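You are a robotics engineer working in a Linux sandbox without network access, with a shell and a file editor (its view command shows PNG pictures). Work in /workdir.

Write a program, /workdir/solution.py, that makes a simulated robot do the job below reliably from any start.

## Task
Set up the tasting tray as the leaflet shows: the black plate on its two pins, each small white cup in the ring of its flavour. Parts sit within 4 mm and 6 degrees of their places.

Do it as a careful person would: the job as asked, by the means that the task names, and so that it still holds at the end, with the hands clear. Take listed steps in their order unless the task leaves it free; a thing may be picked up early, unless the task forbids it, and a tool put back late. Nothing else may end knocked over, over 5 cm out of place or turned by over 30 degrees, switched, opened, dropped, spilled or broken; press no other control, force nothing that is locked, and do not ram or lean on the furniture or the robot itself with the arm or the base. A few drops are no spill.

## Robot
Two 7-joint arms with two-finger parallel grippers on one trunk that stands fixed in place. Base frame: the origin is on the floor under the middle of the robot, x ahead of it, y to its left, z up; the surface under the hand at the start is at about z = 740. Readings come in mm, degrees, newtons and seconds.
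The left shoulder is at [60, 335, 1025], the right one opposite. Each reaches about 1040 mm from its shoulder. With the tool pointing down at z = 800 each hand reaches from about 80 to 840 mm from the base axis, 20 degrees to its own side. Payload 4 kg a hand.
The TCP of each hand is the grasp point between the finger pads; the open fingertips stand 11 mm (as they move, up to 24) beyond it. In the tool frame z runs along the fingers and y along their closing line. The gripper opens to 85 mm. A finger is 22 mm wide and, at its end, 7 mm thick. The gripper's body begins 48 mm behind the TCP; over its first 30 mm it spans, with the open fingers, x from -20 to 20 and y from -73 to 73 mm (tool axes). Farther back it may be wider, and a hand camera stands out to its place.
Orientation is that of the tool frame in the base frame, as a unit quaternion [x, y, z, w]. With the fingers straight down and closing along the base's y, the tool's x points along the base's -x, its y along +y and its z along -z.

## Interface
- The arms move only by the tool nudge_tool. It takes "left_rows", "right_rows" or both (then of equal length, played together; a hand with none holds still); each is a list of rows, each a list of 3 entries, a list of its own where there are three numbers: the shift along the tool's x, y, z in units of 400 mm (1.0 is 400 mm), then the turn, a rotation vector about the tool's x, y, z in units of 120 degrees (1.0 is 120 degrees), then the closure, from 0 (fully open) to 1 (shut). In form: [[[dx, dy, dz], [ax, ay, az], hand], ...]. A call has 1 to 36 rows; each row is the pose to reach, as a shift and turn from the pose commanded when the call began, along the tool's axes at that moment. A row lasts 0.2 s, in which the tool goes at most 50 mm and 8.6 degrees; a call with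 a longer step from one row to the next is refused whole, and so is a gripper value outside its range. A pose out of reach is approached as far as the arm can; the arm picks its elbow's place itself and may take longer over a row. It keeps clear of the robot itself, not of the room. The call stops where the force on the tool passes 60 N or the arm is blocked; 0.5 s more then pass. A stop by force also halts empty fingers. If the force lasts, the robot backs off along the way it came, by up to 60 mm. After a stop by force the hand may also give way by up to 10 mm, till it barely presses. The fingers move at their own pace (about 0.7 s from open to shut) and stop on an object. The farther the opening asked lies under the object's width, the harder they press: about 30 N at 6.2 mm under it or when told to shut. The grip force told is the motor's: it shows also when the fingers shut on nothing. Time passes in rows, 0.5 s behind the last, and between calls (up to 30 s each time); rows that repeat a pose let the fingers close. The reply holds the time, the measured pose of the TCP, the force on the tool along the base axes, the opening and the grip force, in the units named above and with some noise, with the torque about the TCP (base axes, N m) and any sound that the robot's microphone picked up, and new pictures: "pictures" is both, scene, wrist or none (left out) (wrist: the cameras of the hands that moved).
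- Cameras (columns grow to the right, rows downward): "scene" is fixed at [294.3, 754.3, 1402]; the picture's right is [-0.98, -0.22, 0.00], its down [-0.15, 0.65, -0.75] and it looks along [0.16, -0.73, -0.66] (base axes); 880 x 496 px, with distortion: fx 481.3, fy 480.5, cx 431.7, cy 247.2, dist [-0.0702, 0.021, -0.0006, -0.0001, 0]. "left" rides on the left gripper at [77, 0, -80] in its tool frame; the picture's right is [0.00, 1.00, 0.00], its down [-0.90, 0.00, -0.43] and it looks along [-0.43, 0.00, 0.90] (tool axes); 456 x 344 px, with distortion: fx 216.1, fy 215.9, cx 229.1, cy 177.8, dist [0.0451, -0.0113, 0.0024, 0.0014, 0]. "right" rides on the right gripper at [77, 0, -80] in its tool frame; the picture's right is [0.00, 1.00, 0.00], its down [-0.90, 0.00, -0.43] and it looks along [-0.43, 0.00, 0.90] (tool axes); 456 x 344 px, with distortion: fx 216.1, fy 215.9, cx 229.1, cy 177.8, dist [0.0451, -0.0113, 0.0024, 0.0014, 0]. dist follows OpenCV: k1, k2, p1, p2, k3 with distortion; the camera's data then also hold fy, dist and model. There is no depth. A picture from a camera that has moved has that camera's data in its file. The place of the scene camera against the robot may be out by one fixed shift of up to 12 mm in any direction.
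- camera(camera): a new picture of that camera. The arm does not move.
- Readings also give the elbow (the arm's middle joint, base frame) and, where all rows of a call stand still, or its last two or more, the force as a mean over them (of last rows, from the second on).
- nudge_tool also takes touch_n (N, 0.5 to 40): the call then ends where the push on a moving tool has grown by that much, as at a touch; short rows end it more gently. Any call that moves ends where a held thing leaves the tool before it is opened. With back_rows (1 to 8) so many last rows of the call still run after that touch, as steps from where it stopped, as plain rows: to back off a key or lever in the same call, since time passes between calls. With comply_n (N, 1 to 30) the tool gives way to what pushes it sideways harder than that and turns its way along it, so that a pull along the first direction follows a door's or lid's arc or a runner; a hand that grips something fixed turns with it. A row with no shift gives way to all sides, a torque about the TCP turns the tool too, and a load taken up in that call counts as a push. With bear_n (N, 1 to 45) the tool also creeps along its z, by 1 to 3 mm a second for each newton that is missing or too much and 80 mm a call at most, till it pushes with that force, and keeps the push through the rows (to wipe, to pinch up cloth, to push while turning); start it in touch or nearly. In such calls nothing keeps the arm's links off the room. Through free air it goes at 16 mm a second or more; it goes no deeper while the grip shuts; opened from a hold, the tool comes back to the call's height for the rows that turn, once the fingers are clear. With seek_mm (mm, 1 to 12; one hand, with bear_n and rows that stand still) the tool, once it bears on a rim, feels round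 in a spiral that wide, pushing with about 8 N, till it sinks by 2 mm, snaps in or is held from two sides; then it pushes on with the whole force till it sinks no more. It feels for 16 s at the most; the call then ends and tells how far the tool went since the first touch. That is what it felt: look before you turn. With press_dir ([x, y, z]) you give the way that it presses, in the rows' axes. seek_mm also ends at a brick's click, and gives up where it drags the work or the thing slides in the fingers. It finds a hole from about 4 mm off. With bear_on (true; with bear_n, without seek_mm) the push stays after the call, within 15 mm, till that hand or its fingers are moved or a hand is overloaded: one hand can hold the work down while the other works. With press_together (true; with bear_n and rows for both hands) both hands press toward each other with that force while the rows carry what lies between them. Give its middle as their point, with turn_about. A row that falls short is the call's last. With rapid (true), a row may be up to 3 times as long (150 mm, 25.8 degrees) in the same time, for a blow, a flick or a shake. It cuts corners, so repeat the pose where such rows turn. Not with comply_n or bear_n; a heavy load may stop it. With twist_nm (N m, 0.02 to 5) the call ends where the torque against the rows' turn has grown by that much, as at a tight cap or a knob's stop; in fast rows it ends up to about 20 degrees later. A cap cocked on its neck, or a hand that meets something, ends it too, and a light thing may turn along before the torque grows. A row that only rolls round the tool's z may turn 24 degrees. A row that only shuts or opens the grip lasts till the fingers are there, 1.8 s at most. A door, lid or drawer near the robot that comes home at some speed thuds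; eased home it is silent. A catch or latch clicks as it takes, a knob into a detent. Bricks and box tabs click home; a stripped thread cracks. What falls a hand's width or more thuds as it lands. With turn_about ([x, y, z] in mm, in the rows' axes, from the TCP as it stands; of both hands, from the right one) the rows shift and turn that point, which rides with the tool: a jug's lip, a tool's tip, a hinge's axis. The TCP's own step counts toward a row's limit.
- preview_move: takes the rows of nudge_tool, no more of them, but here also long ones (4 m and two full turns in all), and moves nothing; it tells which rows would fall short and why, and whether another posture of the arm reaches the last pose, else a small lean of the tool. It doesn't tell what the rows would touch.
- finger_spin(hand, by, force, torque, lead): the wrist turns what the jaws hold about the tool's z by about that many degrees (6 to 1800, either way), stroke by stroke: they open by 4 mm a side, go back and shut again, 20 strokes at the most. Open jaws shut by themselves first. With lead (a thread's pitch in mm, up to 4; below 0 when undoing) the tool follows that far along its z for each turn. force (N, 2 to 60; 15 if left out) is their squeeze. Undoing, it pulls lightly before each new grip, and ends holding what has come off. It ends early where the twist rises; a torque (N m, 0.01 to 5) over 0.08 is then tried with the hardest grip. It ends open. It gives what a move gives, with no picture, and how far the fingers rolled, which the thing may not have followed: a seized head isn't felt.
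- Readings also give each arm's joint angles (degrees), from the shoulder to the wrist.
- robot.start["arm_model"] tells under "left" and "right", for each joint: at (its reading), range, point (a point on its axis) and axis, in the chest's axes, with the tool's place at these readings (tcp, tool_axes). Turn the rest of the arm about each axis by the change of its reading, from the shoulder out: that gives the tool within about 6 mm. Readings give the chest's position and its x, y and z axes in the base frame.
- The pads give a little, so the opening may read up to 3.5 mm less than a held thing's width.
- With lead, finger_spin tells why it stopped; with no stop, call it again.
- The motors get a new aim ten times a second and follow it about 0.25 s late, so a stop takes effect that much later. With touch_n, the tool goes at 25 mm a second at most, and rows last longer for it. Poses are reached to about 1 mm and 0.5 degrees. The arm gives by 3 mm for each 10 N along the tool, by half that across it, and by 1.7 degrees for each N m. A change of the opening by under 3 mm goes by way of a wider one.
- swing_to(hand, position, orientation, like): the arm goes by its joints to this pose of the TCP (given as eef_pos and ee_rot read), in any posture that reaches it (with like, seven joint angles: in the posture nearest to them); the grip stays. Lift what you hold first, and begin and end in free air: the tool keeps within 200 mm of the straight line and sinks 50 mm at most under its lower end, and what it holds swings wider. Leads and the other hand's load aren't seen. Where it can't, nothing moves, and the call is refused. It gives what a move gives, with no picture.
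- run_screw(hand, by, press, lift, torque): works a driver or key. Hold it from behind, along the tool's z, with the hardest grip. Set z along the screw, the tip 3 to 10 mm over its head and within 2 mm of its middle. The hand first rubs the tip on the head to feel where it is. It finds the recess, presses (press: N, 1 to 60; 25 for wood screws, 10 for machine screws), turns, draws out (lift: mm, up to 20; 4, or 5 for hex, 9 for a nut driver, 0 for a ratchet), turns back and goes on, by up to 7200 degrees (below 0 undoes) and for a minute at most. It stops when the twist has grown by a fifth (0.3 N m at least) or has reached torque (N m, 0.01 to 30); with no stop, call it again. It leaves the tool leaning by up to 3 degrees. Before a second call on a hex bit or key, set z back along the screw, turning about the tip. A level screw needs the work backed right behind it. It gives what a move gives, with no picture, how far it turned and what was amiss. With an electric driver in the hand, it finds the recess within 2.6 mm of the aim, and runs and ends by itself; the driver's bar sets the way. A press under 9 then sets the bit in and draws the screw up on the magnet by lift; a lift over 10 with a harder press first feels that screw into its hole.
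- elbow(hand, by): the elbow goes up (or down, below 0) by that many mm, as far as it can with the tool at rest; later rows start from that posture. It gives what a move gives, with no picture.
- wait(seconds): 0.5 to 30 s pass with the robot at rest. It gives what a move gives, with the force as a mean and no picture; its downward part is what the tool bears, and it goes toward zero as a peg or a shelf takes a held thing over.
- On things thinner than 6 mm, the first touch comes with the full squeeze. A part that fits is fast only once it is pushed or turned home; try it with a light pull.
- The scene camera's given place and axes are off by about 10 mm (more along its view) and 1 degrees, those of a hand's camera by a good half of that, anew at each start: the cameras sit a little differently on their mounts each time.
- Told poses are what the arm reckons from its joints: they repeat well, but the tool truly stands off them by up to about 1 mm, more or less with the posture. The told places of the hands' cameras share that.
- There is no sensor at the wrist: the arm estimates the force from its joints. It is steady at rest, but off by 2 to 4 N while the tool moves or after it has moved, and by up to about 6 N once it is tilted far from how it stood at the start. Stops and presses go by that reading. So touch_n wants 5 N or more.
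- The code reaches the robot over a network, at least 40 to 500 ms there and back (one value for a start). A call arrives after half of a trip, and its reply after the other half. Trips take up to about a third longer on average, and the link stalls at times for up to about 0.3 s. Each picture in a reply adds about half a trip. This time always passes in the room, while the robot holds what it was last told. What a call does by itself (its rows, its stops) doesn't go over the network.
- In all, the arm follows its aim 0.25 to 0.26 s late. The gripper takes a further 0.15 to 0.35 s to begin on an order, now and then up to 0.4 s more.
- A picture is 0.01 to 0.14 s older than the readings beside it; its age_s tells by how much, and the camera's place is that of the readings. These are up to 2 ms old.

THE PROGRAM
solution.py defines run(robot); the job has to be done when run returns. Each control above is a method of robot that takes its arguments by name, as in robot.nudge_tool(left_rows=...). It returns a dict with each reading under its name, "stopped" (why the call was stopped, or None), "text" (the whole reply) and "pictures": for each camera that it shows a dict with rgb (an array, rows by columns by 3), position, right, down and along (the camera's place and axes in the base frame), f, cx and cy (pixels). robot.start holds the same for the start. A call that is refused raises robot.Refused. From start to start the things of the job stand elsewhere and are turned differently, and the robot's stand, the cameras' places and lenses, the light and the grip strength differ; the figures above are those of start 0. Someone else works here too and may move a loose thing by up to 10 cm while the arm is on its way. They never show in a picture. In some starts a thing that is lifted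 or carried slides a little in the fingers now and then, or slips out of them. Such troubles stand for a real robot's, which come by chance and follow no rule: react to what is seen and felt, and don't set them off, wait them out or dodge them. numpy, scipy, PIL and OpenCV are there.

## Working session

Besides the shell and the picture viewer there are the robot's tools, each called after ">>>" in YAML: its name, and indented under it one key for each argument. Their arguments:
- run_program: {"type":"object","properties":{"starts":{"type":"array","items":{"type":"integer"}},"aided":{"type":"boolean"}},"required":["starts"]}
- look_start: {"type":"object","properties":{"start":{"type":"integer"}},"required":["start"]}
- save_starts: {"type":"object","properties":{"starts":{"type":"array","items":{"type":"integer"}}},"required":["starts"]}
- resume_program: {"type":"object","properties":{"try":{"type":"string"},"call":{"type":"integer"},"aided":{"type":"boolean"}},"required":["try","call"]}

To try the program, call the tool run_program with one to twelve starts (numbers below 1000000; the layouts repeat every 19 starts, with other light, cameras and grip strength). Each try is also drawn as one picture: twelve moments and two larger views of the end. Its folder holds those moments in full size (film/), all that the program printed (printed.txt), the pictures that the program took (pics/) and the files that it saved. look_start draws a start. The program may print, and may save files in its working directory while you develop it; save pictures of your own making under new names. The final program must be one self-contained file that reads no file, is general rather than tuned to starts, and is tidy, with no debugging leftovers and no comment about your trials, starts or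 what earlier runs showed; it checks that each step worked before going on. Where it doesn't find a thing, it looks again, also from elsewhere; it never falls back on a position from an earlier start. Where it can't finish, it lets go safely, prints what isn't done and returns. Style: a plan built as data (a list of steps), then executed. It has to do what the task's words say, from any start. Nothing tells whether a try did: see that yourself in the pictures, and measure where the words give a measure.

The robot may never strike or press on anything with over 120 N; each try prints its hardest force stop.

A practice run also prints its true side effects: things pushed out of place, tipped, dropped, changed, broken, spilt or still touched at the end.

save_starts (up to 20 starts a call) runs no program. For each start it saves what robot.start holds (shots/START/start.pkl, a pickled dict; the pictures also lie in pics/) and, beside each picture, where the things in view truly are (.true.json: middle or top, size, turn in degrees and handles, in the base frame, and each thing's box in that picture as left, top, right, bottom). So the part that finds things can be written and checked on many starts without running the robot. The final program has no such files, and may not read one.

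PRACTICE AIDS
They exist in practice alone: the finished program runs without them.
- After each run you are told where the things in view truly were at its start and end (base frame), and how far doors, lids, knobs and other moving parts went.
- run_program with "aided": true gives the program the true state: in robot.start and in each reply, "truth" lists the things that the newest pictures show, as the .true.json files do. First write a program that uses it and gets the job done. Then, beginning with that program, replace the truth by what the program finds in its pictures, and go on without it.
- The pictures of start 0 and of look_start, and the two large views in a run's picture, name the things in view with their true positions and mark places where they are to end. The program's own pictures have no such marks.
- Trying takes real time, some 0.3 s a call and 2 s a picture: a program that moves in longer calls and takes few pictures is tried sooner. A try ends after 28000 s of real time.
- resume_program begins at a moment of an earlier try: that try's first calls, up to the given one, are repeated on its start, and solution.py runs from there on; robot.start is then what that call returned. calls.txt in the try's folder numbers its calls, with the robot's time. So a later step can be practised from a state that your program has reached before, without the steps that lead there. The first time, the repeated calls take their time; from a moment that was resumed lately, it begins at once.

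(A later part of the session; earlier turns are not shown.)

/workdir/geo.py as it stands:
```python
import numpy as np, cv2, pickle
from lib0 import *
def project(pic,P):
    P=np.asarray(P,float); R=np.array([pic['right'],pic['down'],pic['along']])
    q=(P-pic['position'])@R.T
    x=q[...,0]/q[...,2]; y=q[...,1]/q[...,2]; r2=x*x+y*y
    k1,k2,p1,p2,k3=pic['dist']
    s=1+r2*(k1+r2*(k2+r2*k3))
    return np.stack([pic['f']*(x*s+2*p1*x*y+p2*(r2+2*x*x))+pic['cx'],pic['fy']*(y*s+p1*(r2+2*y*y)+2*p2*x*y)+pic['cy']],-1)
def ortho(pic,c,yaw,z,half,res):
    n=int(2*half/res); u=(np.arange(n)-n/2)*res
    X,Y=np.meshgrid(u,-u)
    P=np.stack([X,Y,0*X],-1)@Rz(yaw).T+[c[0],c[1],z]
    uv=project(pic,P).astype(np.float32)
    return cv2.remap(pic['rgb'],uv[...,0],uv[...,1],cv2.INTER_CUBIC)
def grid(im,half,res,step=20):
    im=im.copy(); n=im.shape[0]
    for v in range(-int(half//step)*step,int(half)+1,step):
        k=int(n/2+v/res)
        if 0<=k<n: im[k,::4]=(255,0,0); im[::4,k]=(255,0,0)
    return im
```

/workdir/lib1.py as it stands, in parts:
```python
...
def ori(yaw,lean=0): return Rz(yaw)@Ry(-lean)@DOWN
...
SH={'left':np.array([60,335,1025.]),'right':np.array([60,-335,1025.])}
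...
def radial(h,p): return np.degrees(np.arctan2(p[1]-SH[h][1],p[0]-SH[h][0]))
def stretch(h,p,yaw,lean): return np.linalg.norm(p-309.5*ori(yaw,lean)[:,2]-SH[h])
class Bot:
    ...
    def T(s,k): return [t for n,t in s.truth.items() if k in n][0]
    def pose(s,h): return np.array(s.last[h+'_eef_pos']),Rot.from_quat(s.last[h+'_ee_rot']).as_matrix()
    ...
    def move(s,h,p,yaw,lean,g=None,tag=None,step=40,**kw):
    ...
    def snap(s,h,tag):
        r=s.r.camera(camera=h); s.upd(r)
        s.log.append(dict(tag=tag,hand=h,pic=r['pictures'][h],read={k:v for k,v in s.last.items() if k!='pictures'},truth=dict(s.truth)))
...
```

>>> run_program:
  starts: [1,4,13,18,6,10]
  aided: true

```text
start 1: the program ran to its end; ended at 148 s after 97 calls; force stops 0; side effects: none; picture: runs/011_start1/film.png
truly, at the start (base frame, mm): wooden tasting board middle [684.0, 129.0, 767.0], turned -115.0 degrees; black ring plate middle [610.0, 473.0, 761.0], turned -8.0 degrees; small white chocolate cup middle [481.0, 116.0, 779.0], turned -93.0 degrees; small white strawberry cup middle [724.0, -246.0, 780.0], turned -29.0 degrees; small white green tea cup middle [623.0, -296.0, 781.0], turned -169.0 degrees; small white mango cup middle [788.0, -119.0, 782.0], turned -151.0 degrees
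truly, at the end (base frame, mm): wooden tasting board middle [684.0, 129.0, 767.0], turned -115.0 degrees; black ring plate middle [610.0, 473.0, 761.0], turned -8.0 degrees; small white chocolate cup middle [482.0, 116.0, 779.0], turned -93.0 degrees; small white strawberry cup middle [724.0, -246.0, 780.0], turned -29.0 degrees; small white green tea cup middle [637.0, -267.0, 766.0], turned -107.0 degrees; small white mango cup middle [866.0, -154.0, 782.0], turned -153.0 degrees; spoon carton middle [970.0, -310.0, 770.0], turned -96.0 degrees; leaflet middle [965.0, 134.0, 873.0], turned -89.0 degrees

start 4: the program ran to its end; ended at 142 s after 105 calls; force stops 0; side effects: none; picture: runs/011_start4/film.png
truly, at the start (base frame, mm): wooden tasting board middle [680.0, 81.0, 767.0], turned -128.0 degrees; black ring plate middle [818.0, 386.0, 761.0], turned 57.0 degrees; small white chocolate cup middle [604.0, -379.0, 779.0], turned -134.0 degrees; small white strawberry cup middle [781.0, -363.0, 780.0], turned -161.0 degrees; small white green tea cup middle [754.0, -217.0, 781.0], turned 40.0 degrees; small white mango cup middle [536.0, -170.0, 782.0], turned -154.0 degrees
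truly, at the end (base frame, mm): wooden tasting board middle [680.0, 81.0, 767.0], turned -128.0 degrees; black ring plate middle [818.0, 386.0, 761.0], turned 57.0 degrees; small white chocolate cup middle [604.0, -380.0, 779.0], turned -135.0 degrees; small white strawberry cup middle [782.0, -363.0, 780.0], turned -160.0 degrees; small white green tea cup middle [755.0, -218.0, 781.0], turned 39.0 degrees; small white mango cup middle [538.0, -171.0, 782.0], turned -152.0 degrees

start 13: the program ran to its end; ended at 138 s after 102 calls; force stops 0; side effects: none; picture: runs/011_start13/film.png
truly, at the start (base frame, mm): wooden tasting board middle [414.0, 58.0, 767.0], turned 175.0 degrees; black ring plate middle [445.0, 334.0, 761.0], turned -177.0 degrees; small white chocolate cup middle [407.0, -128.0, 779.0], turned 52.0 degrees; small white strawberry cup middle [583.0, -118.0, 780.0], turned -154.0 degrees; small white green tea cup middle [678.0, -44.0, 781.0], turned 36.0 degrees; small white mango cup middle [404.0, -264.0, 782.0], turned -138.0 degrees; leaflet middle [864.0, 116.0, 873.0], turned -90.0 degrees
truly, at the end (base frame, mm): wooden tasting board middle [414.0, 58.0, 767.0], turned 175.0 degrees; black ring plate middle [445.0, 334.0, 761.0], turned -177.0 degrees; small white chocolate cup middle [407.0, -128.0, 779.0], turned 52.0 degrees; small white strawberry cup middle [583.0, -118.0, 780.0], turned -153.0 degrees; small white green tea cup middle [679.0, -42.0, 781.0], turned 34.0 degrees; small white mango cup middle [369.0, -200.0, 765.0], turned -147.0 degrees

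start 18: the program ran to its end; ended at 134 s after 104 calls; force stops 0; side effects: none; picture: runs/011_start18/film.png
truly, at the start (base frame, mm): wooden tasting board middle [590.0, 144.0, 767.0], turned -10.0 degrees; black ring plate middle [719.0, 443.0, 761.0], turned 32.0 degrees; small white chocolate cup middle [491.0, -33.0, 779.0], turned -64.0 degrees; small white strawberry cup middle [607.0, -209.0, 780.0], turned -170.0 degrees; small white green tea cup middle [728.0, -154.0, 781.0], turned -17.0 degrees; small white mango cup middle [643.0, -66.0, 782.0], turned -79.0 degrees
truly, at the end (base frame, mm): wooden tasting board middle [590.0, 144.0, 767.0], turned -10.0 degrees; black ring plate middle [719.0, 443.0, 761.0], turned 32.0 degrees; small white chocolate cup middle [490.0, -34.0, 779.0], turned -64.0 degrees; small white strawberry cup middle [607.0, -210.0, 780.0], turned -169.0 degrees; small white green tea cup middle [728.0, -154.0, 781.0], turned -17.0 degrees; small white mango cup middle [643.0, -66.0, 782.0], turned -78.0 degrees; leaflet middle [901.0, 1.0, 873.0], turned -91.0 degrees; spoon carton middle [970.0, -310.0, 770.0], turned -96.0 degrees

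start 6: the program ran to its end; ended at 142 s after 101 calls; force stops 0; side effects: none; picture: runs/011_start6/film.png
truly, at the start (base frame, mm): wooden tasting board middle [583.0, 168.0, 767.0], turned -92.0 degrees; black ring plate middle [519.0, 531.0, 761.0], turned -128.0 degrees; small white chocolate cup middle [493.0, -14.0, 779.0], turned 146.0 degrees; small white strawberry cup middle [700.0, -220.0, 780.0], turned -112.0 degrees; small white green tea cup middle [355.0, -94.0, 781.0], turned -53.0 degrees; small white mango cup middle [534.0, -134.0, 782.0], turned -97.0 degrees; spoon carton middle [870.0, -260.0, 770.0], turned -96.0 degrees; leaflet middle [836.0, 122.0, 873.0], turned -83.0 degrees
truly, at the end (base frame, mm): wooden tasting board middle [583.0, 168.0, 767.0], turned -92.0 degrees; black ring plate middle [519.0, 531.0, 761.0], turned -128.0 degrees; small white chocolate cup middle [493.0, -14.0, 779.0], turned 146.0 degrees; small white strawberry cup middle [700.0, -220.0, 780.0], turned -111.0 degrees; small white green tea cup middle [428.0, -72.0, 781.0], turned -60.0 degrees; small white mango cup middle [534.0, -134.0, 782.0], turned -96.0 degrees; spoon carton middle [870.0, -260.0, 770.0], turned -96.0 degrees; leaflet middle [836.0, 122.0, 873.0], turned -83.0 degrees

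start 10: the program ran to its end; ended at 114 s after 82 calls; force stops 0; side effects: none; picture: runs/011_start10/film.png
truly, at the start (base frame, mm): wooden tasting board middle [610.0, 114.0, 767.0], turned -100.0 degrees; black ring plate middle [483.0, 392.0, 761.0], turned -138.0 degrees; small white chocolate cup middle [514.0, -99.0, 779.0], turned 71.0 degrees; small white strawberry cup middle [439.0, -202.0, 780.0], turned -135.0 degrees; small white green tea cup middle [692.0, -381.0, 781.0], turned -33.0 degrees; small white mango cup middle [650.0, -239.0, 782.0], turned -105.0 degrees; leaflet middle [907.0, 54.0, 873.0], turned -92.0 degrees
truly, at the end (base frame, mm): wooden tasting board middle [610.0, 114.0, 767.0], turned -100.0 degrees; black ring plate middle [483.0, 392.0, 761.0], turned -138.0 degrees; small white chocolate cup middle [544.0, -169.0, 779.0], turned 73.0 degrees; small white strawberry cup middle [439.0, -201.0, 780.0], turned -134.0 degrees; small white green tea cup middle [691.0, -382.0, 781.0], turned -31.0 degrees; small white mango cup middle [649.0, -237.0, 782.0], turned -107.0 degrees; spoon carton middle [920.0, -360.0, 770.0], turned -96.0 degrees; leaflet middle [907.0, 54.0, 873.0], turned -92.0 degrees
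```

```bash
cd /workdir && python3 rimw.py 011 | sed 's/([0-9.]*)//g'
```

```text
runs/011_start1 G shut 0.0:0.0/28.2
   choc 55.5:55.9/0.3 55.2:55.6/1.7 54.9:55.6/2.6 w55.6/2.9 w55.6/2.6 up 99 t1 back 100 t0 55.6/2.6 dent 0.1
   straw 55.5:55.6/1.0 54.9:55.1/1.6 54.4:54.9/1.4 54.2:54.1/0.0L 53.4:53.3/0.2 52.6:52.8/1.1 52.1:52.5/1.7 w52.5/1.7 w52.5/1.6 up 100 t0 back 101 t1 52.0/1.9 dent 2.5
   green 55.5:55.1/0.4 54.4:53.6/3.8 52.9:53.6/3.7 w53.6/3.1 w53.6/4.1 up 73 t5 back -13 t81 52.5/0.1 dent 1.6
   mango 55.5:55.1/0.1 54.4:54.3/0.1 53.6:53.3/0.1 52.6:53.3/0.1 w53.3/0.0 w53.3/0.1 up 0 t0 back 0 t0 52.8/0.1 dent -2.1
runs/011_start10 G shut 0.0:0.0/29.8
   choc 55.5:55.5/1.0 54.8:55.2/2.3 54.5:55.2/2.9 w55.2/3.5 w55.2/3.0 up 98 t0 back 99 t0 55.2/3.5 dent -0.2
   straw 55.5:56.1/0.1 w56.1/0.0 w56.1/0.1 up 0 t0 back 0 t0 56.1/0.1 dent 1.5
   green 55.5:56.1/0.8 w56.1/0.0 w56.1/0.0 up 0 t0 back 0 t0 56.1/0.0 dent 1.7
   mango 55.5:56.1/0.0 w56.1/0.0 w56.1/0.1 up 0 t0 back 0 t0 56.1/0.0 dent 1.6
runs/011_start13 G shut 0.0:0.0/22.1
   choc 55.5:55.9/1.5 55.2:55.6/2.5 54.9:55.6/2.1 w55.6/2.1 w55.6/2.0 up 100 t0 back 99 t1 55.6/1.7 dent -0.1
   straw 55.5:55.6/1.1 54.9:55.2/1.1 54.5:54.8/1.6 54.1:54.8/2.2 w54.8/1.6 w54.8/2.1 up 99 t0 back 99 t0 54.8/1.7 dent 0.3
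   green 55.5:55.6/0.7 54.9:55.2/0.3 54.5:54.8/1.4 54.1:54.4/1.8 53.7:54.4/1.5 w54.4/1.8 w54.4/2.0 up 73 t3 back 73 t3 54.4/1.7 dent 0.1
   mango 55.5:55.6/0.5 54.9:55.6/0.3 w55.6/0.3 w55.6/0.5 up 80 t0 back 78 t0 55.6/0.7 dent 5.8
runs/011_start18 G shut 0.0:0.0/19.6
   choc 55.5:55.6/0.8 54.9:55.1/1.6 54.4:55.1/2.2 w55.1/2.4 w55.1/2.2 up 100 t1 back 101 t0 55.1/2.1 dent -0.0
   straw 55.5:55.6/1.4 54.9:55.1/1.4 54.4:54.9/1.6 54.2:54.9/2.3 w54.9/1.7 w54.9/2.2 up 99 t0 back 99 t0 54.9/1.5 dent -0.1
   green 55.5:55.6/0.7 54.9:55.1/1.2 54.4:54.9/1.8 54.2:54.9/2.0 w54.9/2.5 w54.9/2.1 up 98 t1 back 99 t0 54.9/1.5 dent 0.1
   mango 55.5:55.6/0.3 54.9:55.1/1.3 54.4:54.9/1.8 54.2:54.1/2.5 53.4:54.3/2.8 w54.3/2.8 w54.3/2.8 up 100 t0 back 100 t0 54.1/2.3 dent 0.3
runs/011_start4 G shut 0.0:0.0/34.7
   choc 55.5:56.0/0.2 55.3:55.5/2.7 54.8:55.5/3.2 w55.5/2.8 w55.5/3.0 up 100 t0 back 99 t0 55.5/3.3 dent 0.1
   straw 55.5:55.5/0.4 54.8:54.8/1.5 54.1:54.5/2.3 53.8:54.5/2.4 w54.5/3.1 w54.5/2.9 up 98 t0 back 100 t0 54.0/3.3 dent 0.0
   green 55.5:56.0/0.2 55.3:55.2/1.1 54.5:54.8/1.6 54.1:54.5/2.3 53.8:54.5/1.8 w54.5/2.9 w54.5/2.3 up 98 t0 back 99 t0 54.5/1.9 dent -0.4
   mango 55.5:55.2/0.3 54.5:54.8/1.6 54.1:54.5/2.1 53.8:53.2/4.7 52.5:53.5/3.5 w53.5/3.3 w53.5/3.1 up 91 t1 back 90 t1 53.5/3.8 dent 0.1
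runs/011_start6 G shut 0.0:0.0/20.4
   choc 55.5:55.9/0.3 55.2:55.9/1.3 w55.9/1.3 w55.9/1.4 up 100 t1 back 100 t0 55.9/1.3 dent -0.1
   straw 55.5:55.6/0.6 54.9:55.1/1.2 54.4:54.8/2.0 54.1:54.8/2.0 w54.8/2.4 w54.8/1.8 up 100 t0 back 99 t0 54.8/1.5 dent 0.1
   green 55.5:55.6/0.1 54.9:54.8/1.2 54.1:54.8/1.1 w54.8/1.0 w54.8/1.4 up 92 t0 back 92 t0 54.3/1.3 dent 0.1
   mango 55.5:55.6/0.3 54.9:55.1/1.5 54.4:54.8/2.0 54.1:54.8/1.8 w54.3/1.6 w54.8/2.0 up 99 t0 back 99 t1 54.3/1.3 dent 0.1
```

```bash
cd /workdir && { cat lib1.py; cat <<'E'
OUT=[]
def print(*a): OUT.append(' '.join(map(str,a)))
PARK={'left':[500,520,1050],'right':[500,-450,1050]}
def run(robot):
    b=Bot(robot)
    try: go(b,robot)
    finally: open('out.txt','w').write('\n'.join(OUT))
def go(b,robot):
    h='left'
    b.last=robot.swing_to(hand=h,position=PARK[h],orientation=list(Rot.from_matrix(ori(180,-12)).as_quat()),like=[0,20,0,85,0,65,0])
    def at(k,z):
        p=np.array(b.T(k)['centre'][:2]+[z]); yaw=radial(h,p)+180; lean=0
        b.move(h,p+[0,0,60],yaw,lean,g=.5,tag='cuphover')
        p[:2]=b.T(k)['centre'][:2]; b.move(h,p+[0,0,60],yaw,lean)
        b.move(h,p,yaw,lean,step=20)
        return p,yaw,lean
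    p,yaw,lean=at('plate',776.)
    for d in (.3,1.2,2.0,2.6,3.3,4.5):
        s=[]
        for n in range(1,8):
            u=[]
            for rep in range(4):
                t=robot.nudge_tool(left_rows=[[[0,0,0],[0,0,0],1-34/85.3]])['time']
                sg=1 if rep%2 else -1
                r=robot.nudge_tool(left_rows=[[[sg*(i+1)*1.5/400,0,0],[0,0,0],1-(23.65-d)/85.3] for i in range(n)])
                u.append('%.0f'%r['left_grasp_force']+('' if abs(r['left_opening']-23.65)<.6 else '@%.0f'%r['left_opening']))
            s.append('%.1f:'%(r['time']-t)+','.join(u))
        print('K',d,*s)
E
} > solution.py
```

```text
(no output)
```

>>> run_program:
  starts: [18,13]
  aided: true

```text
start 18: the program ran to its end; ended at 456 s after 341 calls; force stops 0; side effects: none; picture: runs/012_start18/film.png
truly, at the start (base frame, mm): wooden tasting board middle [590.0, 144.0, 767.0], turned -10.0 degrees; black ring plate middle [719.0, 443.0, 761.0], turned 32.0 degrees; small white chocolate cup middle [491.0, -33.0, 779.0], turned -64.0 degrees; small white strawberry cup middle [607.0, -209.0, 780.0], turned -170.0 degrees; small white green tea cup middle [728.0, -154.0, 781.0], turned -17.0 degrees; small white mango cup middle [643.0, -66.0, 782.0], turned -79.0 degrees
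truly, at the end (base frame, mm): wooden tasting board middle [590.0, 144.0, 767.0], turned -10.0 degrees; black ring plate middle [692.0, 439.0, 761.0], turned 32.0 degrees; small white chocolate cup middle [491.0, -33.0, 779.0], turned -64.0 degrees; small white strawberry cup middle [607.0, -209.0, 780.0], turned -170.0 degrees; small white green tea cup middle [728.0, -154.0, 781.0], turned -17.0 degrees; small white mango cup middle [643.0, -66.0, 782.0], turned -79.0 degrees

start 13: the program ran to its end; ended at 480 s after 341 calls; force stops 0; side effects: none; picture: runs/012_start13/film.png
truly, at the start (base frame, mm): wooden tasting board middle [414.0, 58.0, 767.0], turned 175.0 degrees; black ring plate middle [445.0, 334.0, 761.0], turned -177.0 degrees; small white chocolate cup middle [407.0, -128.0, 779.0], turned 52.0 degrees; small white strawberry cup middle [583.0, -118.0, 780.0], turned -154.0 degrees; small white green tea cup middle [678.0, -44.0, 781.0], turned 36.0 degrees; small white mango cup middle [404.0, -264.0, 782.0], turned -138.0 degrees; leaflet middle [864.0, 116.0, 873.0], turned -90.0 degrees
truly, at the end (base frame, mm): wooden tasting board middle [414.0, 58.0, 767.0], turned 175.0 degrees; black ring plate middle [464.0, 335.0, 761.0], turned -170.0 degrees; small white chocolate cup middle [407.0, -128.0, 779.0], turned 52.0 degrees; small white strawberry cup middle [583.0, -118.0, 780.0], turned -154.0 degrees; small white green tea cup middle [678.0, -44.0, 781.0], turned 36.0 degrees; small white mango cup middle [404.0, -264.0, 782.0], turned -138.0 degrees
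```

```bash
cd /workdir && grep -h '^K' runs/012_*/out.txt
```

```text
K 0.3 1.3:0,0,0,2 1.0:0,0,2,0 1.2:0,2,0,0 1.4:2,1,0,3 1.6:0,0,0,2 1.9:0,0,0,0 2.0:2,0,0,0
K 1.2 1.3:11,3,2,3 1.5:3,3,2,2 1.2:3,2,2,2 1.4:3,3,3,3 1.6:3,3,2,3 1.8:2,3,3,2 2.0:3,3,2,2
K 2.0 1.3:5,5,5,5 1.0:5,5,5,5 1.2:5,6,5,5 1.4:6,5,5,5 1.7:6,5,5,5 1.8:5,5,5,5 2.0:6,5,5,5
K 2.6 1.3:5,6,5,6 1.5:5,5,5,6 1.2:5,6,5,5 1.5:4,6,5,5 1.6:0@21,0@22,0@22,0@22 1.8:0@22,0@22,0@22,0@22 2.0:0@20,1@21,0@21,0@21
K 3.3 1.3:0@21,0@21,0@21,0@21 1.1:0@21,0@21,0@21,0@21 1.2:0@20,0@20,0@20,0@20 1.4:0@20,0@20,0@20,0@20 1.6:0@20,0@20,0@20,0@20 1.8:0@20,0@20,0@20,0@20 2.0:0@20,0@20,0@20,0@20
K 4.5 1.4:0@19,0@20,0@20,0@20 1.5:0@20,0@20,0@20,0@20 1.3:0@20,0@20,0@20,0@20 1.4:0@20,0@20,0@19,0@19 1.6:0@19,0@19,0@19,0@19 1.8:0@19,0@19,0@19,0@19 2.1:0@19,0@19,0@19,0@19
K 0.3 1.3:1,0,0,2 1.0:0,0,2,0 1.2:2,0,0,1 1.3:0,0,2,0 1.6:2,0,0,0 1.8:1,0,0,0 2.0:0,0,0,0
K 1.2 1.3:0@23,0@23,0@23,0@23 0.9:0@23,0@23,0@23,0@23 1.2:0@23,0@23,0@23,0@23 1.4:0@22,0@22,0@22,0@22 1.5:0@22,0@22,0@22,0@22 1.8:0@22,0@22,0@22,0@22 1.9:0@23,0@23,0@23,0@22
K 2.0 1.2:0@22,0@22,0@22,0@22 1.0:0@22,0@22,0@22,0@22 1.2:0@22,0@22,0@22,0@22 1.4:0@22,0@22,0@22,0@22 1.5:0@22,0@22,0@22,0@22 1.8:1@22,0@21,0@21,0@21 2.0:0@21,0@21,0@22,0@22
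K 2.6 1.3:0@22,0@22,0@22,0@22 1.4:0@22,0@22,0@22,0@22 1.2:0@22,0@22,0@22,0@22 1.4:0@20,0@20,0@20,0@20 1.6:0@20,0@20,0@20,0@21 1.8:0@21,0@21,0@21,0@21 2.0:1@21,0@21,0@21,0@21
K 3.3 1.3:0@21,0@21,0@20,0@20 1.4:0@20,0@20,0@20,0@20 1.1:0@20,0@20,0@20,0@20 1.4:0@20,0@20,0@20,0@20 1.6:0@20,0@20,0@20,0@20 1.8:0@20,0@20,0@20,0@20 1.9:0@20,0@20,0@20,0@20
K 4.5 1.3:0@19,0@19,0@19,0@19 1.0:0@19,0@19,0@19,0@19 1.2:0@19,0@19,0@19,0@19 1.3:0@19,0@19,0@19,0@19 1.6:0@20,0@20,0@20,0@20 1.8:0@20,0@20,0@20,0@20 2.0:0@20,0@20,0@20,0@20
```

```bash
cd /workdir && { cat lib1.py; cat <<'E'
OUT=[]
def print(*a): OUT.append(' '.join(map(str,a)))
PARK={'left':[500,520,1050],'right':[500,-450,1050]}
def run(robot):
    b=Bot(robot)
    try: go(b,robot)
    finally: open('out.txt','w').write('\n'.join(OUT)); pickle.dump(b.log,open('log.pkl','wb'))
def go(b,robot):
    for h in SH:
        b.last=robot.swing_to(hand=h,position=PARK[h],orientation=list(Rot.from_matrix(ori(180,-12)).as_quat()),like=[0,20,0,85,0,65,0])
    def G(o,n=1,turn=0):
        t=b.last['time']
        b.g[h]=1-o/85.3; up=b.pose(h)[1][2]
        r=b.last=robot.nudge_tool(**{h+'_rows':[[[0,0,0],list(up*turn*(i+1)/120),b.g[h]] for i in range(n)]})
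        return '%.1f/%.1f(%.1f)'%(r[h+'_opening'],r[h+'_grasp_force'],r['time']-t)+('L' if r['stopped'] else '')
    def at(k,z):
        p=np.array(b.T(k)['centre'][:2]+[z]); yaw=radial(h,p)+180; lean=-15 if stretch(h,p,yaw,0)>450 else 0
        b.move(h,p+[0,0,130],yaw,lean,g=0,tag='cuphigh')
        b.move(h,p+[0,0,60],yaw,lean,g=.1,tag='cuphover')
        p[:2]=b.T(k)['centre'][:2]; b.move(h,p+[0,0,60],yaw,lean,g=.1)
        b.move(h,p,yaw,lean,step=20)
        return p,yaw,lean
    h='right'; print('G shut',G(0)); G(85)
    for k in ('choc','straw','green','mango'):
        p,yaw,lean=at(k,790.)
        G(66); b.snap(h,'before'); s=[]
        for i in range(4):
            s.append(G(52,6,1.5))
            if i==1: b.last=robot.wait(seconds=.5); s.append('w%.1f/%.1f'%(b.last[h+'_opening'],b.last[h+'_grasp_force']))
            if i<3: G(66,6,-1.5)
        b.move(h,p+[0,0,100],yaw,lean,step=20,tag='cupheld'); t=b.T(k); s.append('up %d t%d'%(t['foot_top_z'][0]-740,t['tilt']))
        b.move(h,p+[-80,0,100],yaw+50,lean,step=25)
        b.move(h,p+[0,0,100],yaw,lean,step=25,tag='cupheld'); t=b.T(k); s.append('back %d t%d %.1f/%.1f'%(t['foot_top_z'][0]-740,t['tilt'],b.last[h+'_opening'],b.last[h+'_grasp_force']))
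        if t['foot_top_z'][0]<780: print('G',k,*s); b.snap(h,'after'); continue
        b.move(h,p+[0,0,-1],yaw,lean,step=15)
        G(66); print('G',k,*s)
        b.snap(h,'after')
        G(80); b.move(h,p+[0,0,130],yaw,lean)
E
} > solution.py
```

```text
(no output)
```

>>> run_program:
  starts: [1,4,10,13]
  aided: true

```text
start 1: the program ran to its end; ended at 159 s after 96 calls; force stops 0; side effects: taste strawberry broken; taste green tea broken; taste mango broken; picture: runs/013_start1/film.png
truly, at the start (base frame, mm): wooden tasting board middle [684.0, 129.0, 767.0], turned -115.0 degrees; black ring plate middle [610.0, 473.0, 761.0], turned -8.0 degrees; small white chocolate cup middle [481.0, 116.0, 779.0], turned -93.0 degrees; small white strawberry cup middle [724.0, -246.0, 780.0], turned -29.0 degrees; small white green tea cup middle [623.0, -296.0, 781.0], turned -169.0 degrees; small white mango cup middle [788.0, -119.0, 782.0], turned -151.0 degrees
truly, at the end (base frame, mm): wooden tasting board middle [684.0, 129.0, 767.0], turned -115.0 degrees; black ring plate middle [610.0, 473.0, 761.0], turned -8.0 degrees; small white chocolate cup middle [482.0, 116.0, 779.0], turned -76.0 degrees; small white strawberry cup middle [725.0, -246.0, 780.0], turned -19.0 degrees; small white green tea cup middle [625.0, -381.0, 781.0], turned -145.0 degrees; small white mango cup middle [789.0, -119.0, 782.0], turned -145.0 degrees; spoon carton middle [970.0, -310.0, 770.0], turned -96.0 degrees; leaflet middle [965.0, 134.0, 873.0], turned -89.0 degrees

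start 4: the program ran to its end; ended at 149 s after 104 calls; force stops 0; side effects: none; picture: runs/013_start4/film.png
truly, at the start (base frame, mm): wooden tasting board middle [680.0, 81.0, 767.0], turned -128.0 degrees; black ring plate middle [818.0, 386.0, 761.0], turned 57.0 degrees; small white chocolate cup middle [604.0, -379.0, 779.0], turned -134.0 degrees; small white strawberry cup middle [781.0, -363.0, 780.0], turned -161.0 degrees; small white green tea cup middle [754.0, -217.0, 781.0], turned 40.0 degrees; small white mango cup middle [536.0, -170.0, 782.0], turned -154.0 degrees
truly, at the end (base frame, mm): wooden tasting board middle [680.0, 81.0, 767.0], turned -128.0 degrees; black ring plate middle [818.0, 386.0, 761.0], turned 57.0 degrees; small white chocolate cup middle [604.0, -379.0, 779.0], turned -119.0 degrees; small white strawberry cup middle [782.0, -363.0, 780.0], turned -142.0 degrees; small white green tea cup middle [805.0, -186.0, 766.0], turned 97.0 degrees; small white mango cup middle [538.0, -169.0, 782.0], turned -140.0 degrees

start 10: the program ran to its end; ended at 171 s after 108 calls; force stops 0; side effects: none; picture: runs/013_start10/film.png
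truly, at the start (base frame, mm): wooden tasting board middle [610.0, 114.0, 767.0], turned -100.0 degrees; black ring plate middle [483.0, 392.0, 761.0], turned -138.0 degrees; small white chocolate cup middle [514.0, -99.0, 779.0], turned 71.0 degrees; small white strawberry cup middle [439.0, -202.0, 780.0], turned -135.0 degrees; small white green tea cup middle [692.0, -381.0, 781.0], turned -33.0 degrees; small white mango cup middle [650.0, -239.0, 782.0], turned -105.0 degrees; leaflet middle [907.0, 54.0, 873.0], turned -92.0 degrees
truly, at the end (base frame, mm): wooden tasting board middle [610.0, 114.0, 767.0], turned -100.0 degrees; black ring plate middle [483.0, 392.0, 761.0], turned -138.0 degrees; small white chocolate cup middle [428.0, -47.0, 779.0], turned 88.0 degrees; small white strawberry cup middle [440.0, -201.0, 780.0], turned -120.0 degrees; small white green tea cup middle [693.0, -381.0, 781.0], turned -15.0 degrees; small white mango cup middle [650.0, -239.0, 782.0], turned -90.0 degrees; spoon carton middle [920.0, -360.0, 770.0], turned -96.0 degrees; leaflet middle [907.0, 54.0, 873.0], turned -92.0 degrees

start 13: the program ran to its end; ended at 154 s after 104 calls; force stops 0; side effects: none; picture: runs/013_start13/film.png
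truly, at the start (base frame, mm): wooden tasting board middle [414.0, 58.0, 767.0], turned 175.0 degrees; black ring plate middle [445.0, 334.0, 761.0], turned -177.0 degrees; small white chocolate cup middle [407.0, -128.0, 779.0], turned 52.0 degrees; small white strawberry cup middle [583.0, -118.0, 780.0], turned -154.0 degrees; small white green tea cup middle [678.0, -44.0, 781.0], turned 36.0 degrees; small white mango cup middle [404.0, -264.0, 782.0], turned -138.0 degrees; leaflet middle [864.0, 116.0, 873.0], turned -90.0 degrees
truly, at the end (base frame, mm): wooden tasting board middle [414.0, 58.0, 767.0], turned 175.0 degrees; black ring plate middle [445.0, 334.0, 761.0], turned -177.0 degrees; small white chocolate cup middle [409.0, -128.0, 779.0], turned 70.0 degrees; small white strawberry cup middle [590.0, -53.0, 780.0], turned -141.0 degrees; small white green tea cup middle [679.0, -44.0, 781.0], turned 52.0 degrees; small white mango cup middle [374.0, -275.0, 782.0], turned -102.0 degrees
```

```bash
cd /workdir && python3 rimw.py 013
```

```text
runs/013_start1 G shut 0.0/28.2(1.7)
   choc 55.1/12.9(2.3) 54.3/13.0(1.9) w54.3/13.1 54.3/9.3(2.4) 54.3/9.2(1.9) up 100 t0 back 100 t0 54.3/9.1 dent 0.8
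   straw 52.5/0.0(2.9)L 52.5/0.0(1.9) w52.5/0.1 52.5/0.1(1.9) 52.5/0.0(2.0) up 0 t0 back 0 t0 52.5/0.1 dent 0.2
   green 53.6/6.1(2.3) 52.8/6.1(1.9) w52.8/5.9 53.6/5.5(1.9) 52.5/0.1(2.5)L up 0 t0 back 0 t0 52.5/0.1 dent 0.0
   mango 52.8/0.1(2.9)L 52.0/0.1(1.9) w52.0/0.0 52.0/0.0(2.0) 52.0/0.1(1.9) up 0 t0 back 0 t0 52.0/0.0 dent 0.2
runs/013_start10 G shut 0.0/29.8(2.0)
   choc 54.9/8.6(2.3) 55.2/7.7(2.0) w55.2/7.5 55.2/9.4(2.0) 54.9/9.4(1.9) up 99 t1 back 100 t0 54.9/9.9 dent 0.0
   straw 53.6/3.6(2.2) 53.6/4.3(1.9) w53.6/3.9 53.9/3.9(1.9) 53.3/5.2(1.9) up 98 t0 back 98 t0 53.3/5.0 dent -0.3
   green 53.6/5.4(2.3) 53.6/3.9(2.0) w53.6/3.6 53.9/4.8(1.9) 53.6/5.0(2.0) up 98 t0 back 99 t0 53.3/4.3 dent 0.2
   mango 53.3/3.7(2.3) 53.6/4.3(1.9) w53.6/4.5 53.9/4.1(1.9) 53.3/4.8(2.0) up 98 t0 back 99 t1 53.3/4.0 dent -0.0
runs/013_start13 G shut 0.0/22.1(2.7)
   choc 55.2/8.4(2.0) 55.2/7.3(1.9) w55.2/7.1 55.2/8.3(1.8) 55.2/9.6(1.9) up 99 t1 back 98 t1 55.2/9.0 dent 0.1
   straw 54.0/3.9(2.1) 53.5/3.8(1.8) w53.5/4.6 53.5/4.2(2.3) 54.0/4.1(1.9) up 97 t1 back 98 t1 54.0/3.2 dent 0.3
   green 54.0/3.4(2.0) 54.0/5.3(1.8) w54.0/5.5 52.8/2.0(3.2)L 52.8/3.1(1.9) up 99 t0 back 95 t1 52.4/2.5 dent 2.0
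   mango 53.5/2.6(2.0) 54.0/3.5(1.8) w54.0/3.8 54.0/4.4(1.8) 53.5/4.8(1.8) up 98 t0 back 0 t0 51.6/0.0 dent -0.1
runs/013_start4 G shut 0.0/35.2(2.0)
   choc 54.8/9.5(2.0) 55.2/12.2(2.3) w55.2/11.9 54.8/11.6(1.9) 54.8/9.2(1.9) up 99 t0 back 100 t0 54.8/9.1 dent -0.0
   straw 53.5/4.4(2.0) 53.5/4.5(1.8) w53.5/4.1 53.5/4.5(1.8) 53.5/4.8(1.8) up 98 t0 back 99 t1 53.5/4.1 dent -0.1
   green 53.5/4.3(2.0) 54.0/4.7(1.8) w54.0/5.2 53.5/6.0(2.3) 53.2/4.6(1.8) up 81 t6 back -18 t80 52.0/0.1 dent 16.2
   mango 53.2/4.4(2.0) 53.5/4.5(1.8) w53.5/4.5 53.5/4.6(1.8) 53.5/4.8(1.7) up 100 t0 back 99 t0 53.5/4.5 dent 0.4
```

```bash
cd /workdir && python3 - <<'E'
s=open('solution.py').read()
i=s.index("    h='right'; print('G shut'")
s=s[:i]+'''    h='right'
    t=b.last['time']
    r=robot.preview_move(left_rows=[[[0,0,0],[0,0,0],0]]); print('G prev',list(r),r['text'][:300])
    r=robot.camera(camera=h); print('G cam',list(r),r['text'][:300])
    t=robot.wait(seconds=.5)['time']
    try: r=robot.elbow(hand='left',by=1); print('G elbow',r['time']-t)
    except Exception as e: print('G',e)
    p,yaw,lean=at('green',790.)
    S=[]
    for i,o in enumerate((54,53.8,53.6,53.4,53.2,53,52.8,52.6)):
        G(66,3,-1); s=G(o,2,1.5); ims=[]
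        for j in range(9):
            q=robot.camera(camera=h)['pictures'][h]; ims.append((q['rgb'],q['age_s']))
        t=b.last['time']; b.last=robot.wait(seconds=.5)
        print('G',o,s,'w%.1f/%.1f'%(b.last[h+'_opening'],b.last[h+'_grasp_force']),round(b.last['time']-t,1),*['w%.1f/%.1f'%(r[h+'_opening'],r[h+'_grasp_force']) for r in [robot.wait(seconds=.5) for j in range(2)]]); S.append(ims)
    pickle.dump(S,open('S.pkl','wb'))
'''
open('solution.py','w').write(s)
E
```

```text
(no output)
```

>>> run_program:
  starts: [18]
  aided: true

```text
start 18: the program ran to its end; ended at 76 s after 124 calls; force stops 0; side effects: taste green tea is still touched; picture: runs/014_start18/film.png
truly, at the start (base frame, mm): wooden tasting board middle [590.0, 144.0, 767.0], turned -10.0 degrees; black ring plate middle [719.0, 443.0, 761.0], turned 32.0 degrees; small white chocolate cup middle [491.0, -33.0, 779.0], turned -64.0 degrees; small white strawberry cup middle [607.0, -209.0, 780.0], turned -170.0 degrees; small white green tea cup middle [728.0, -154.0, 781.0], turned -17.0 degrees; small white mango cup middle [643.0, -66.0, 782.0], turned -79.0 degrees
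truly, at the end (base frame, mm): wooden tasting board middle [590.0, 144.0, 767.0], turned -10.0 degrees; black ring plate middle [719.0, 443.0, 761.0], turned 32.0 degrees; small white chocolate cup middle [491.0, -33.0, 779.0], turned -64.0 degrees; small white strawberry cup middle [607.0, -209.0, 780.0], turned -170.0 degrees; small white green tea cup middle [729.0, -155.0, 781.0], turned -12.0 degrees; small white mango cup middle [643.0, -66.0, 782.0], turned -79.0 degrees; leaflet middle [901.0, 1.0, 873.0], turned -91.0 degrees; spoon carton middle [970.0, -310.0, 770.0], turned -96.0 degrees
```

```bash
cd /workdir && grep -h '^G' runs/014_*/out.txt | cut -c1-400; python3 - <<'E'
import pickle,numpy as np,cv2
S=pickle.load(open('/workdir/runs/014_start18/S.pkl','rb'))
ref=S[0][0][0][300:340,20:200].mean(2).astype(np.float32)
for ims in S:
    o=[]
    for im,age in ims:
        W=np.eye(2,3,dtype=np.float32)
        try: cv2.findTransformECC(ref,im[300:340,20:200].mean(2).astype(np.float32),W,cv2.MOTION_TRANSLATION); o.append('%.1f'%W[0,2])
        except: o.append('x')
    print(*o)
E
```

```text
G prev ['stopped', 'text', 'every row is in reach', 'truth', 'pictures'] every row is in reach
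G cam ['stopped', 'text', 'taken', 'truth', 'pictures'] taken
G elbow 0.8000000000000007
G 54 54.1/3.6(1.5) w54.3/2.9 2.0 w54.3/2.7 w54.3/3.2
G 53.8 54.1/4.4(1.0) w54.1/3.3 2.0 w54.1/2.9 w54.1/3.0
G 53.6 54.1/3.6(1.4) w54.1/3.1 2.1 w54.1/2.9 w54.1/3.2
G 53.4 54.3/3.4(1.5) w54.3/2.5 2.0 w54.3/2.7 w54.3/2.8
G 53.2 54.3/2.5(1.0) w54.3/2.9 2.0 w54.3/2.6 w54.3/3.1
G 53 52.8/7.3(1.4) w53.6/1.6 2.0 w53.6/1.5 w53.6/1.0
G 52.8 53.3/1.7(1.0) w53.3/1.5 2.0 w53.3/1.6 w53.3/1.5
G 52.6 53.3/2.2(1.1) w53.3/2.0 2.0 w53.3/2.0 w53.3/2.2
-0.0 0.0 -0.0 -0.0 -0.0 -0.0 -0.0 -0.0 -0.0
-0.3 -0.1 0.0 0.1 0.1 0.1 0.1 0.1 0.1
0.2 0.2 0.1 0.1 0.2 0.1 0.1 0.2 0.1
0.0 0.0 0.0 0.0 -0.0 -0.0 -0.0 0.0 -0.0
-0.3 -0.3 -0.2 -0.2 -0.2 -0.2 -0.2 -0.2 -0.2
0.9 1.0 0.6 2.3 -0.9 -13.0 -14.2 -14.0 -7.3
0.5 0.6 0.5 0.6 0.6 0.6 0.6 0.6 0.6
0.9 1.0 1.0 1.0 1.0 1.0 1.0 1.0 1.0
```

```bash
cd /workdir && python3 - <<'E'
s=open('solution.py').read()
i=s.index("    h='right'\n")
s=s[:i].replace(",tag='cuphigh'","")+'''    h='right'; print('G shut',G(0)); G(85)
    for k,o,z in (('mango',48,790),('green',47,779),('straw',46,799),('choc',51,790)):
        p,yaw,lean=at(k,z*1.)
        G(66); b.snap(h,'before'); s=[]
        for i in range(4):
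            s.append(G(o,6,1.5)); G(66,6,-1.5)
        print('G',k,o,z,*s)
        b.snap(h,'after')
        G(80); b.move(h,p+[0,0,130],yaw,lean)
'''
open('solution.py','w').write(s)
E
```

```text
(no output)
```

>>> run_program:
  starts: [1,20,39,4,23]
  aided: true

```text
start 1: the program ran to its end; ended at 136 s after 76 calls; force stops 0; side effects: taste strawberry broken; taste green tea broken; taste mango broken; picture: runs/015_start1/film.png
truly, at the start (base frame, mm): wooden tasting board middle [684.0, 129.0, 767.0], turned -115.0 degrees; black ring plate middle [610.0, 473.0, 761.0], turned -8.0 degrees; small white chocolate cup middle [481.0, 116.0, 779.0], turned -93.0 degrees; small white strawberry cup middle [724.0, -246.0, 780.0], turned -29.0 degrees; small white green tea cup middle [623.0, -296.0, 781.0], turned -169.0 degrees; small white mango cup middle [788.0, -119.0, 782.0], turned -151.0 degrees
truly, at the end (base frame, mm): wooden tasting board middle [684.0, 129.0, 767.0], turned -115.0 degrees; black ring plate middle [610.0, 473.0, 761.0], turned -8.0 degrees; small white chocolate cup middle [481.0, 117.0, 779.0], turned -68.0 degrees; small white strawberry cup middle [726.0, -245.0, 780.0], turned -9.0 degrees; small white green tea cup middle [624.0, -296.0, 781.0], turned -151.0 degrees; small white mango cup middle [789.0, -119.0, 782.0], turned -128.0 degrees

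start 20: the program ran to its end; ended at 127 s after 76 calls; force stops 0; side effects: none; picture: runs/015_start20/film.png
truly, at the start (base frame, mm): wooden tasting board middle [684.0, 129.0, 767.0], turned -115.0 degrees; black ring plate middle [610.0, 473.0, 761.0], turned -8.0 degrees; small white chocolate cup middle [481.0, 117.0, 779.0], turned -93.0 degrees; small white strawberry cup middle [724.0, -246.0, 780.0], turned -29.0 degrees; small white green tea cup middle [623.0, -296.0, 781.0], turned -168.0 degrees; small white mango cup middle [788.0, -119.0, 782.0], turned -151.0 degrees
truly, at the end (base frame, mm): wooden tasting board middle [684.0, 129.0, 767.0], turned -115.0 degrees; black ring plate middle [610.0, 473.0, 761.0], turned -8.0 degrees; small white chocolate cup middle [482.0, 117.0, 779.0], turned -72.0 degrees; small white strawberry cup middle [725.0, -246.0, 780.0], turned -6.0 degrees; small white green tea cup middle [645.0, -387.0, 781.0], turned -147.0 degrees; small white mango cup middle [789.0, -119.0, 782.0], turned -126.0 degrees

start 39: the program ran to its end; ended at 156 s after 76 calls; force stops 0; side effects: none; picture: runs/015_start39/film.png
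truly, at the start (base frame, mm): wooden tasting board middle [684.0, 129.0, 767.0], turned -115.0 degrees; black ring plate middle [610.0, 473.0, 761.0], turned -8.0 degrees; small white chocolate cup middle [481.0, 117.0, 779.0], turned -93.0 degrees; small white strawberry cup middle [724.0, -246.0, 780.0], turned -29.0 degrees; small white green tea cup middle [623.0, -296.0, 781.0], turned -168.0 degrees; small white mango cup middle [788.0, -119.0, 782.0], turned -151.0 degrees
truly, at the end (base frame, mm): wooden tasting board middle [684.0, 129.0, 767.0], turned -115.0 degrees; black ring plate middle [610.0, 473.0, 761.0], turned -8.0 degrees; small white chocolate cup middle [481.0, 117.0, 779.0], turned -74.0 degrees; small white strawberry cup middle [726.0, -245.0, 780.0], turned -3.0 degrees; small white green tea cup middle [625.0, -295.0, 781.0], turned -146.0 degrees; small white mango cup middle [806.0, -70.0, 782.0], turned -125.0 degrees

start 4: the program ran to its end; ended at 118 s after 76 calls; force stops 0; side effects: none; picture: runs/015_start4/film.png
truly, at the start (base frame, mm): wooden tasting board middle [680.0, 81.0, 767.0], turned -128.0 degrees; black ring plate middle [818.0, 386.0, 761.0], turned 57.0 degrees; small white chocolate cup middle [604.0, -379.0, 779.0], turned -134.0 degrees; small white strawberry cup middle [781.0, -363.0, 780.0], turned -161.0 degrees; small white green tea cup middle [754.0, -217.0, 781.0], turned 40.0 degrees; small white mango cup middle [536.0, -170.0, 782.0], turned -154.0 degrees
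truly, at the end (base frame, mm): wooden tasting board middle [680.0, 81.0, 767.0], turned -128.0 degrees; black ring plate middle [818.0, 386.0, 761.0], turned 57.0 degrees; small white chocolate cup middle [606.0, -379.0, 779.0], turned -113.0 degrees; small white strawberry cup middle [712.0, -377.0, 780.0], turned -141.0 degrees; small white green tea cup middle [756.0, -217.0, 781.0], turned 65.0 degrees; small white mango cup middle [538.0, -168.0, 782.0], turned -130.0 degrees; spoon carton middle [1020.0, -360.0, 770.0], turned -96.0 degrees

start 23: the program ran to its end; ended at 131 s after 76 calls; force stops 0; side effects: none; picture: runs/015_start23/film.png
truly, at the start (base frame, mm): wooden tasting board middle [680.0, 80.0, 767.0], turned -128.0 degrees; black ring plate middle [818.0, 386.0, 761.0], turned 57.0 degrees; small white chocolate cup middle [604.0, -379.0, 779.0], turned -134.0 degrees; small white strawberry cup middle [781.0, -364.0, 780.0], turned -161.0 degrees; small white green tea cup middle [754.0, -217.0, 781.0], turned 40.0 degrees; small white mango cup middle [536.0, -170.0, 782.0], turned -154.0 degrees
truly, at the end (base frame, mm): wooden tasting board middle [680.0, 80.0, 767.0], turned -128.0 degrees; black ring plate middle [818.0, 386.0, 761.0], turned 57.0 degrees; small white chocolate cup middle [605.0, -379.0, 779.0], turned -111.0 degrees; small white strawberry cup middle [784.0, -364.0, 780.0], turned -136.0 degrees; small white green tea cup middle [756.0, -216.0, 781.0], turned 63.0 degrees; small white mango cup middle [539.0, -168.0, 782.0], turned -127.0 degrees; spoon carton middle [1020.0, -360.0, 770.0], turned -96.0 degrees
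```

```bash
cd /workdir && python3 rimw.py 015
```

```text
runs/015_start1 G shut 0.0/28.2(1.7)
   mango 48 790 48.1/6.7(2.8) 49.1/4.5(2.0) 49.1/3.7(2.0) 48.9/5.0(2.0) dent 3.7
   green 47 779 49.1/9.5(3.3) 48.9/8.8(2.4) 49.7/9.7(2.5) 49.1/8.6(2.4) dent 3.3
   straw 46 799 48.4/11.7(2.8) 48.4/9.3(2.5) 48.1/8.8(2.4) 48.1/11.0(2.4) dent 3.8
   choc 51 790 53.6/10.3(2.8) 53.3/8.8(1.9) 53.6/9.4(2.0) 53.6/12.6(1.9) dent 1.4
runs/015_start20 G shut 0.0/20.0(2.6)
   mango 48 790 51.4/9.7(2.5) 51.4/11.0(2.3) 51.4/10.3(1.8) 51.4/9.1(1.9) dent 0.5
   green 47 779 50.8/13.0(2.5) 50.4/11.5(2.3) 51.1/12.6(1.8) 51.1/11.7(2.3) dent 0.9
   straw 46 799 50.0/12.8(2.5) 50.0/11.4(2.3) 49.7/11.6(2.3) 50.0/12.3(2.4) dent 1.8
   choc 51 790 55.3/12.6(2.0) 54.9/12.6(1.8) 54.9/12.5(1.9) 55.3/12.4(1.8) dent 0.1
runs/015_start23 G shut 0.0/23.2(2.4)
   mango 48 790 51.6/12.2(2.8) 51.6/12.9(1.9) 52.1/12.7(2.4) 51.6/13.2(2.4) dent -0.2
   green 47 779 51.3/14.3(2.7) 51.6/14.8(1.9) 51.3/15.3(2.4) 50.8/14.7(2.4) dent 0.4
   straw 46 799 49.7/11.8(2.7) 49.1/12.0(2.5) 49.7/12.3(2.4) 49.7/12.2(2.4) dent 2.2
   choc 51 790 54.8/12.8(2.2) 54.3/12.3(1.9) 54.3/11.0(2.0) 54.3/10.4(1.9) dent 0.5
runs/015_start39 G shut 0.0/21.6(2.4)
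   mango 48 790 51.2/11.1(2.9) 51.2/10.9(2.2) 51.2/10.8(2.7) 50.8/11.4(2.6) dent 0.4
   green 47 779 50.8/13.6(3.3) 50.8/12.6(2.7) 50.4/14.3(2.6) 50.4/12.5(2.7) dent -33.8
   straw 46 799 49.2/12.9(3.4) 49.2/10.9(2.6) 49.2/12.5(2.2) 49.2/12.6(2.7) dent 3.5
   choc 51 790 54.4/14.0(2.9) 54.4/12.4(2.2) 54.0/12.6(2.2) 54.4/13.6(2.2) dent -2.0
runs/015_start4 G shut 0.0/34.7(1.8)
   mango 48 790 51.5/12.5(2.0) 51.2/11.8(1.8) 51.2/12.8(1.9) 51.2/12.8(1.8) dent 0.4
   green 47 779 50.8/14.8(2.5) 50.8/15.4(1.8) 50.8/13.3(1.8) 50.5/15.9(2.3) dent -0.4
   straw 46 799 49.2/13.6(2.5) 49.2/11.5(1.8) 49.2/12.8(1.8) 49.2/12.8(1.8) dent 3.2
   choc 51 790 54.5/12.7(2.5) 54.5/11.8(1.8) 54.0/11.6(1.8) 54.0/12.5(1.8) dent 0.7
```

```bash
cd /workdir && python3 - <<'E'
s=open('solution.py').read()
i=s.index("    h='right'; print('G shut'")
s=s[:i]+'''    h='right'
    def Q(ops,turn=1.5):
        t=b.last['time']; b.g[h]=1-ops[-1]/85.3; up=b.pose(h)[1][2]
        r=b.last=robot.nudge_tool(**{h+'_rows':[[[0,0,0],list(up*turn*(i+1)/120),1-o/85.3] for i,o in enumerate(ops)]})
        return '%.1f/%.1f(%.1f)'%(r[h+'_opening'],r[h+'_grasp_force'],r['time']-t)+('L'+r['stopped'][15:17] if r['stopped'] else '')
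    for k,pre,ops in (('mango',85,[47]+[52]*7),('green',57,[51.5]*8),('straw',85,[52]*8)):
        p,yaw,lean=at(k,781.)
        G(66); b.snap(h,'before'); s=[]
        for i in range(6):
            Q([75 if pre<75 else 85]*8,-1.5)
            if pre<75: G(pre)
            s.append(Q(ops))
        print('G',k,pre,*s)
        G(66); b.snap(h,'after')
        G(80); b.move(h,p+[0,0,130],yaw,lean)
'''
open('solution.py','w').write(s)
E
```

```text
(no output)
```

>>> run_program:
  starts: [1]
  aided: true

```text
start 1: the program ran to its end; ended at 153 s after 77 calls; force stops 0; side effects: taste strawberry broken; taste green tea broken; taste mango broken; picture: runs/016_start1/film.png
truly, at the start (base frame, mm): wooden tasting board middle [684.0, 129.0, 767.0], turned -115.0 degrees; black ring plate middle [610.0, 473.0, 761.0], turned -8.0 degrees; small white chocolate cup middle [481.0, 116.0, 779.0], turned -93.0 degrees; small white strawberry cup middle [724.0, -246.0, 780.0], turned -29.0 degrees; small white green tea cup middle [623.0, -296.0, 781.0], turned -169.0 degrees; small white mango cup middle [788.0, -119.0, 782.0], turned -151.0 degrees
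truly, at the end (base frame, mm): wooden tasting board middle [684.0, 129.0, 767.0], turned -115.0 degrees; black ring plate middle [610.0, 473.0, 761.0], turned -8.0 degrees; small white chocolate cup middle [481.0, 116.0, 779.0], turned -93.0 degrees; small white strawberry cup middle [725.0, -247.0, 780.0], turned -18.0 degrees; small white green tea cup middle [622.0, -296.0, 781.0], turned -119.0 degrees; small white mango cup middle [790.0, -119.0, 782.0], turned -134.0 degrees; spoon carton middle [970.0, -310.0, 770.0], turned -96.0 degrees
```

```bash
cd /workdir && python3 rimw.py 016
```

```text
runs/016_start1 G mango 85 52.5/1.7(2.9) 52.5/0.1(2.9) 52.5/0.1(2.4) 52.5/0.0(2.3) 52.5/0.0(2.3) 52.5/0.1(2.4)
   green 57 53.3/6.9(2.3) 52.8/5.9(2.4) 52.8/8.1(3.1) 51.2/0.0(2.9)L8  51.2/0.3(2.3) 51.2/0.5(2.4) dent 0.0
   straw 85 52.0/0.9(2.7)L8  52.0/0.0(2.4) 52.0/0.0(2.3) 52.0/0.1(2.3) 52.0/0.0(2.3) 52.0/0.0(2.4) dent 0.5
```

```bash
cd /workdir && python3 - <<'E'
s=open('solution.py').read()
s=s.replace("(('mango',85,[47]+[52]*7),('green',57,[51.5]*8),('straw',85,[52]*8))","(('mango',75,[52]*20),('green',75,[52]*20),('straw',75,[52]*20))")
s=s.replace("Q([75 if pre<75 else 85]*8,-1.5)","Q([70]*5,-6)").replace("s.append(Q(ops))","s.append(Q(ops))\n            if b.last[h+'_grasp_force']<1: break")
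open('solution.py','w').write(s)
E
```

```text
(no output)
```

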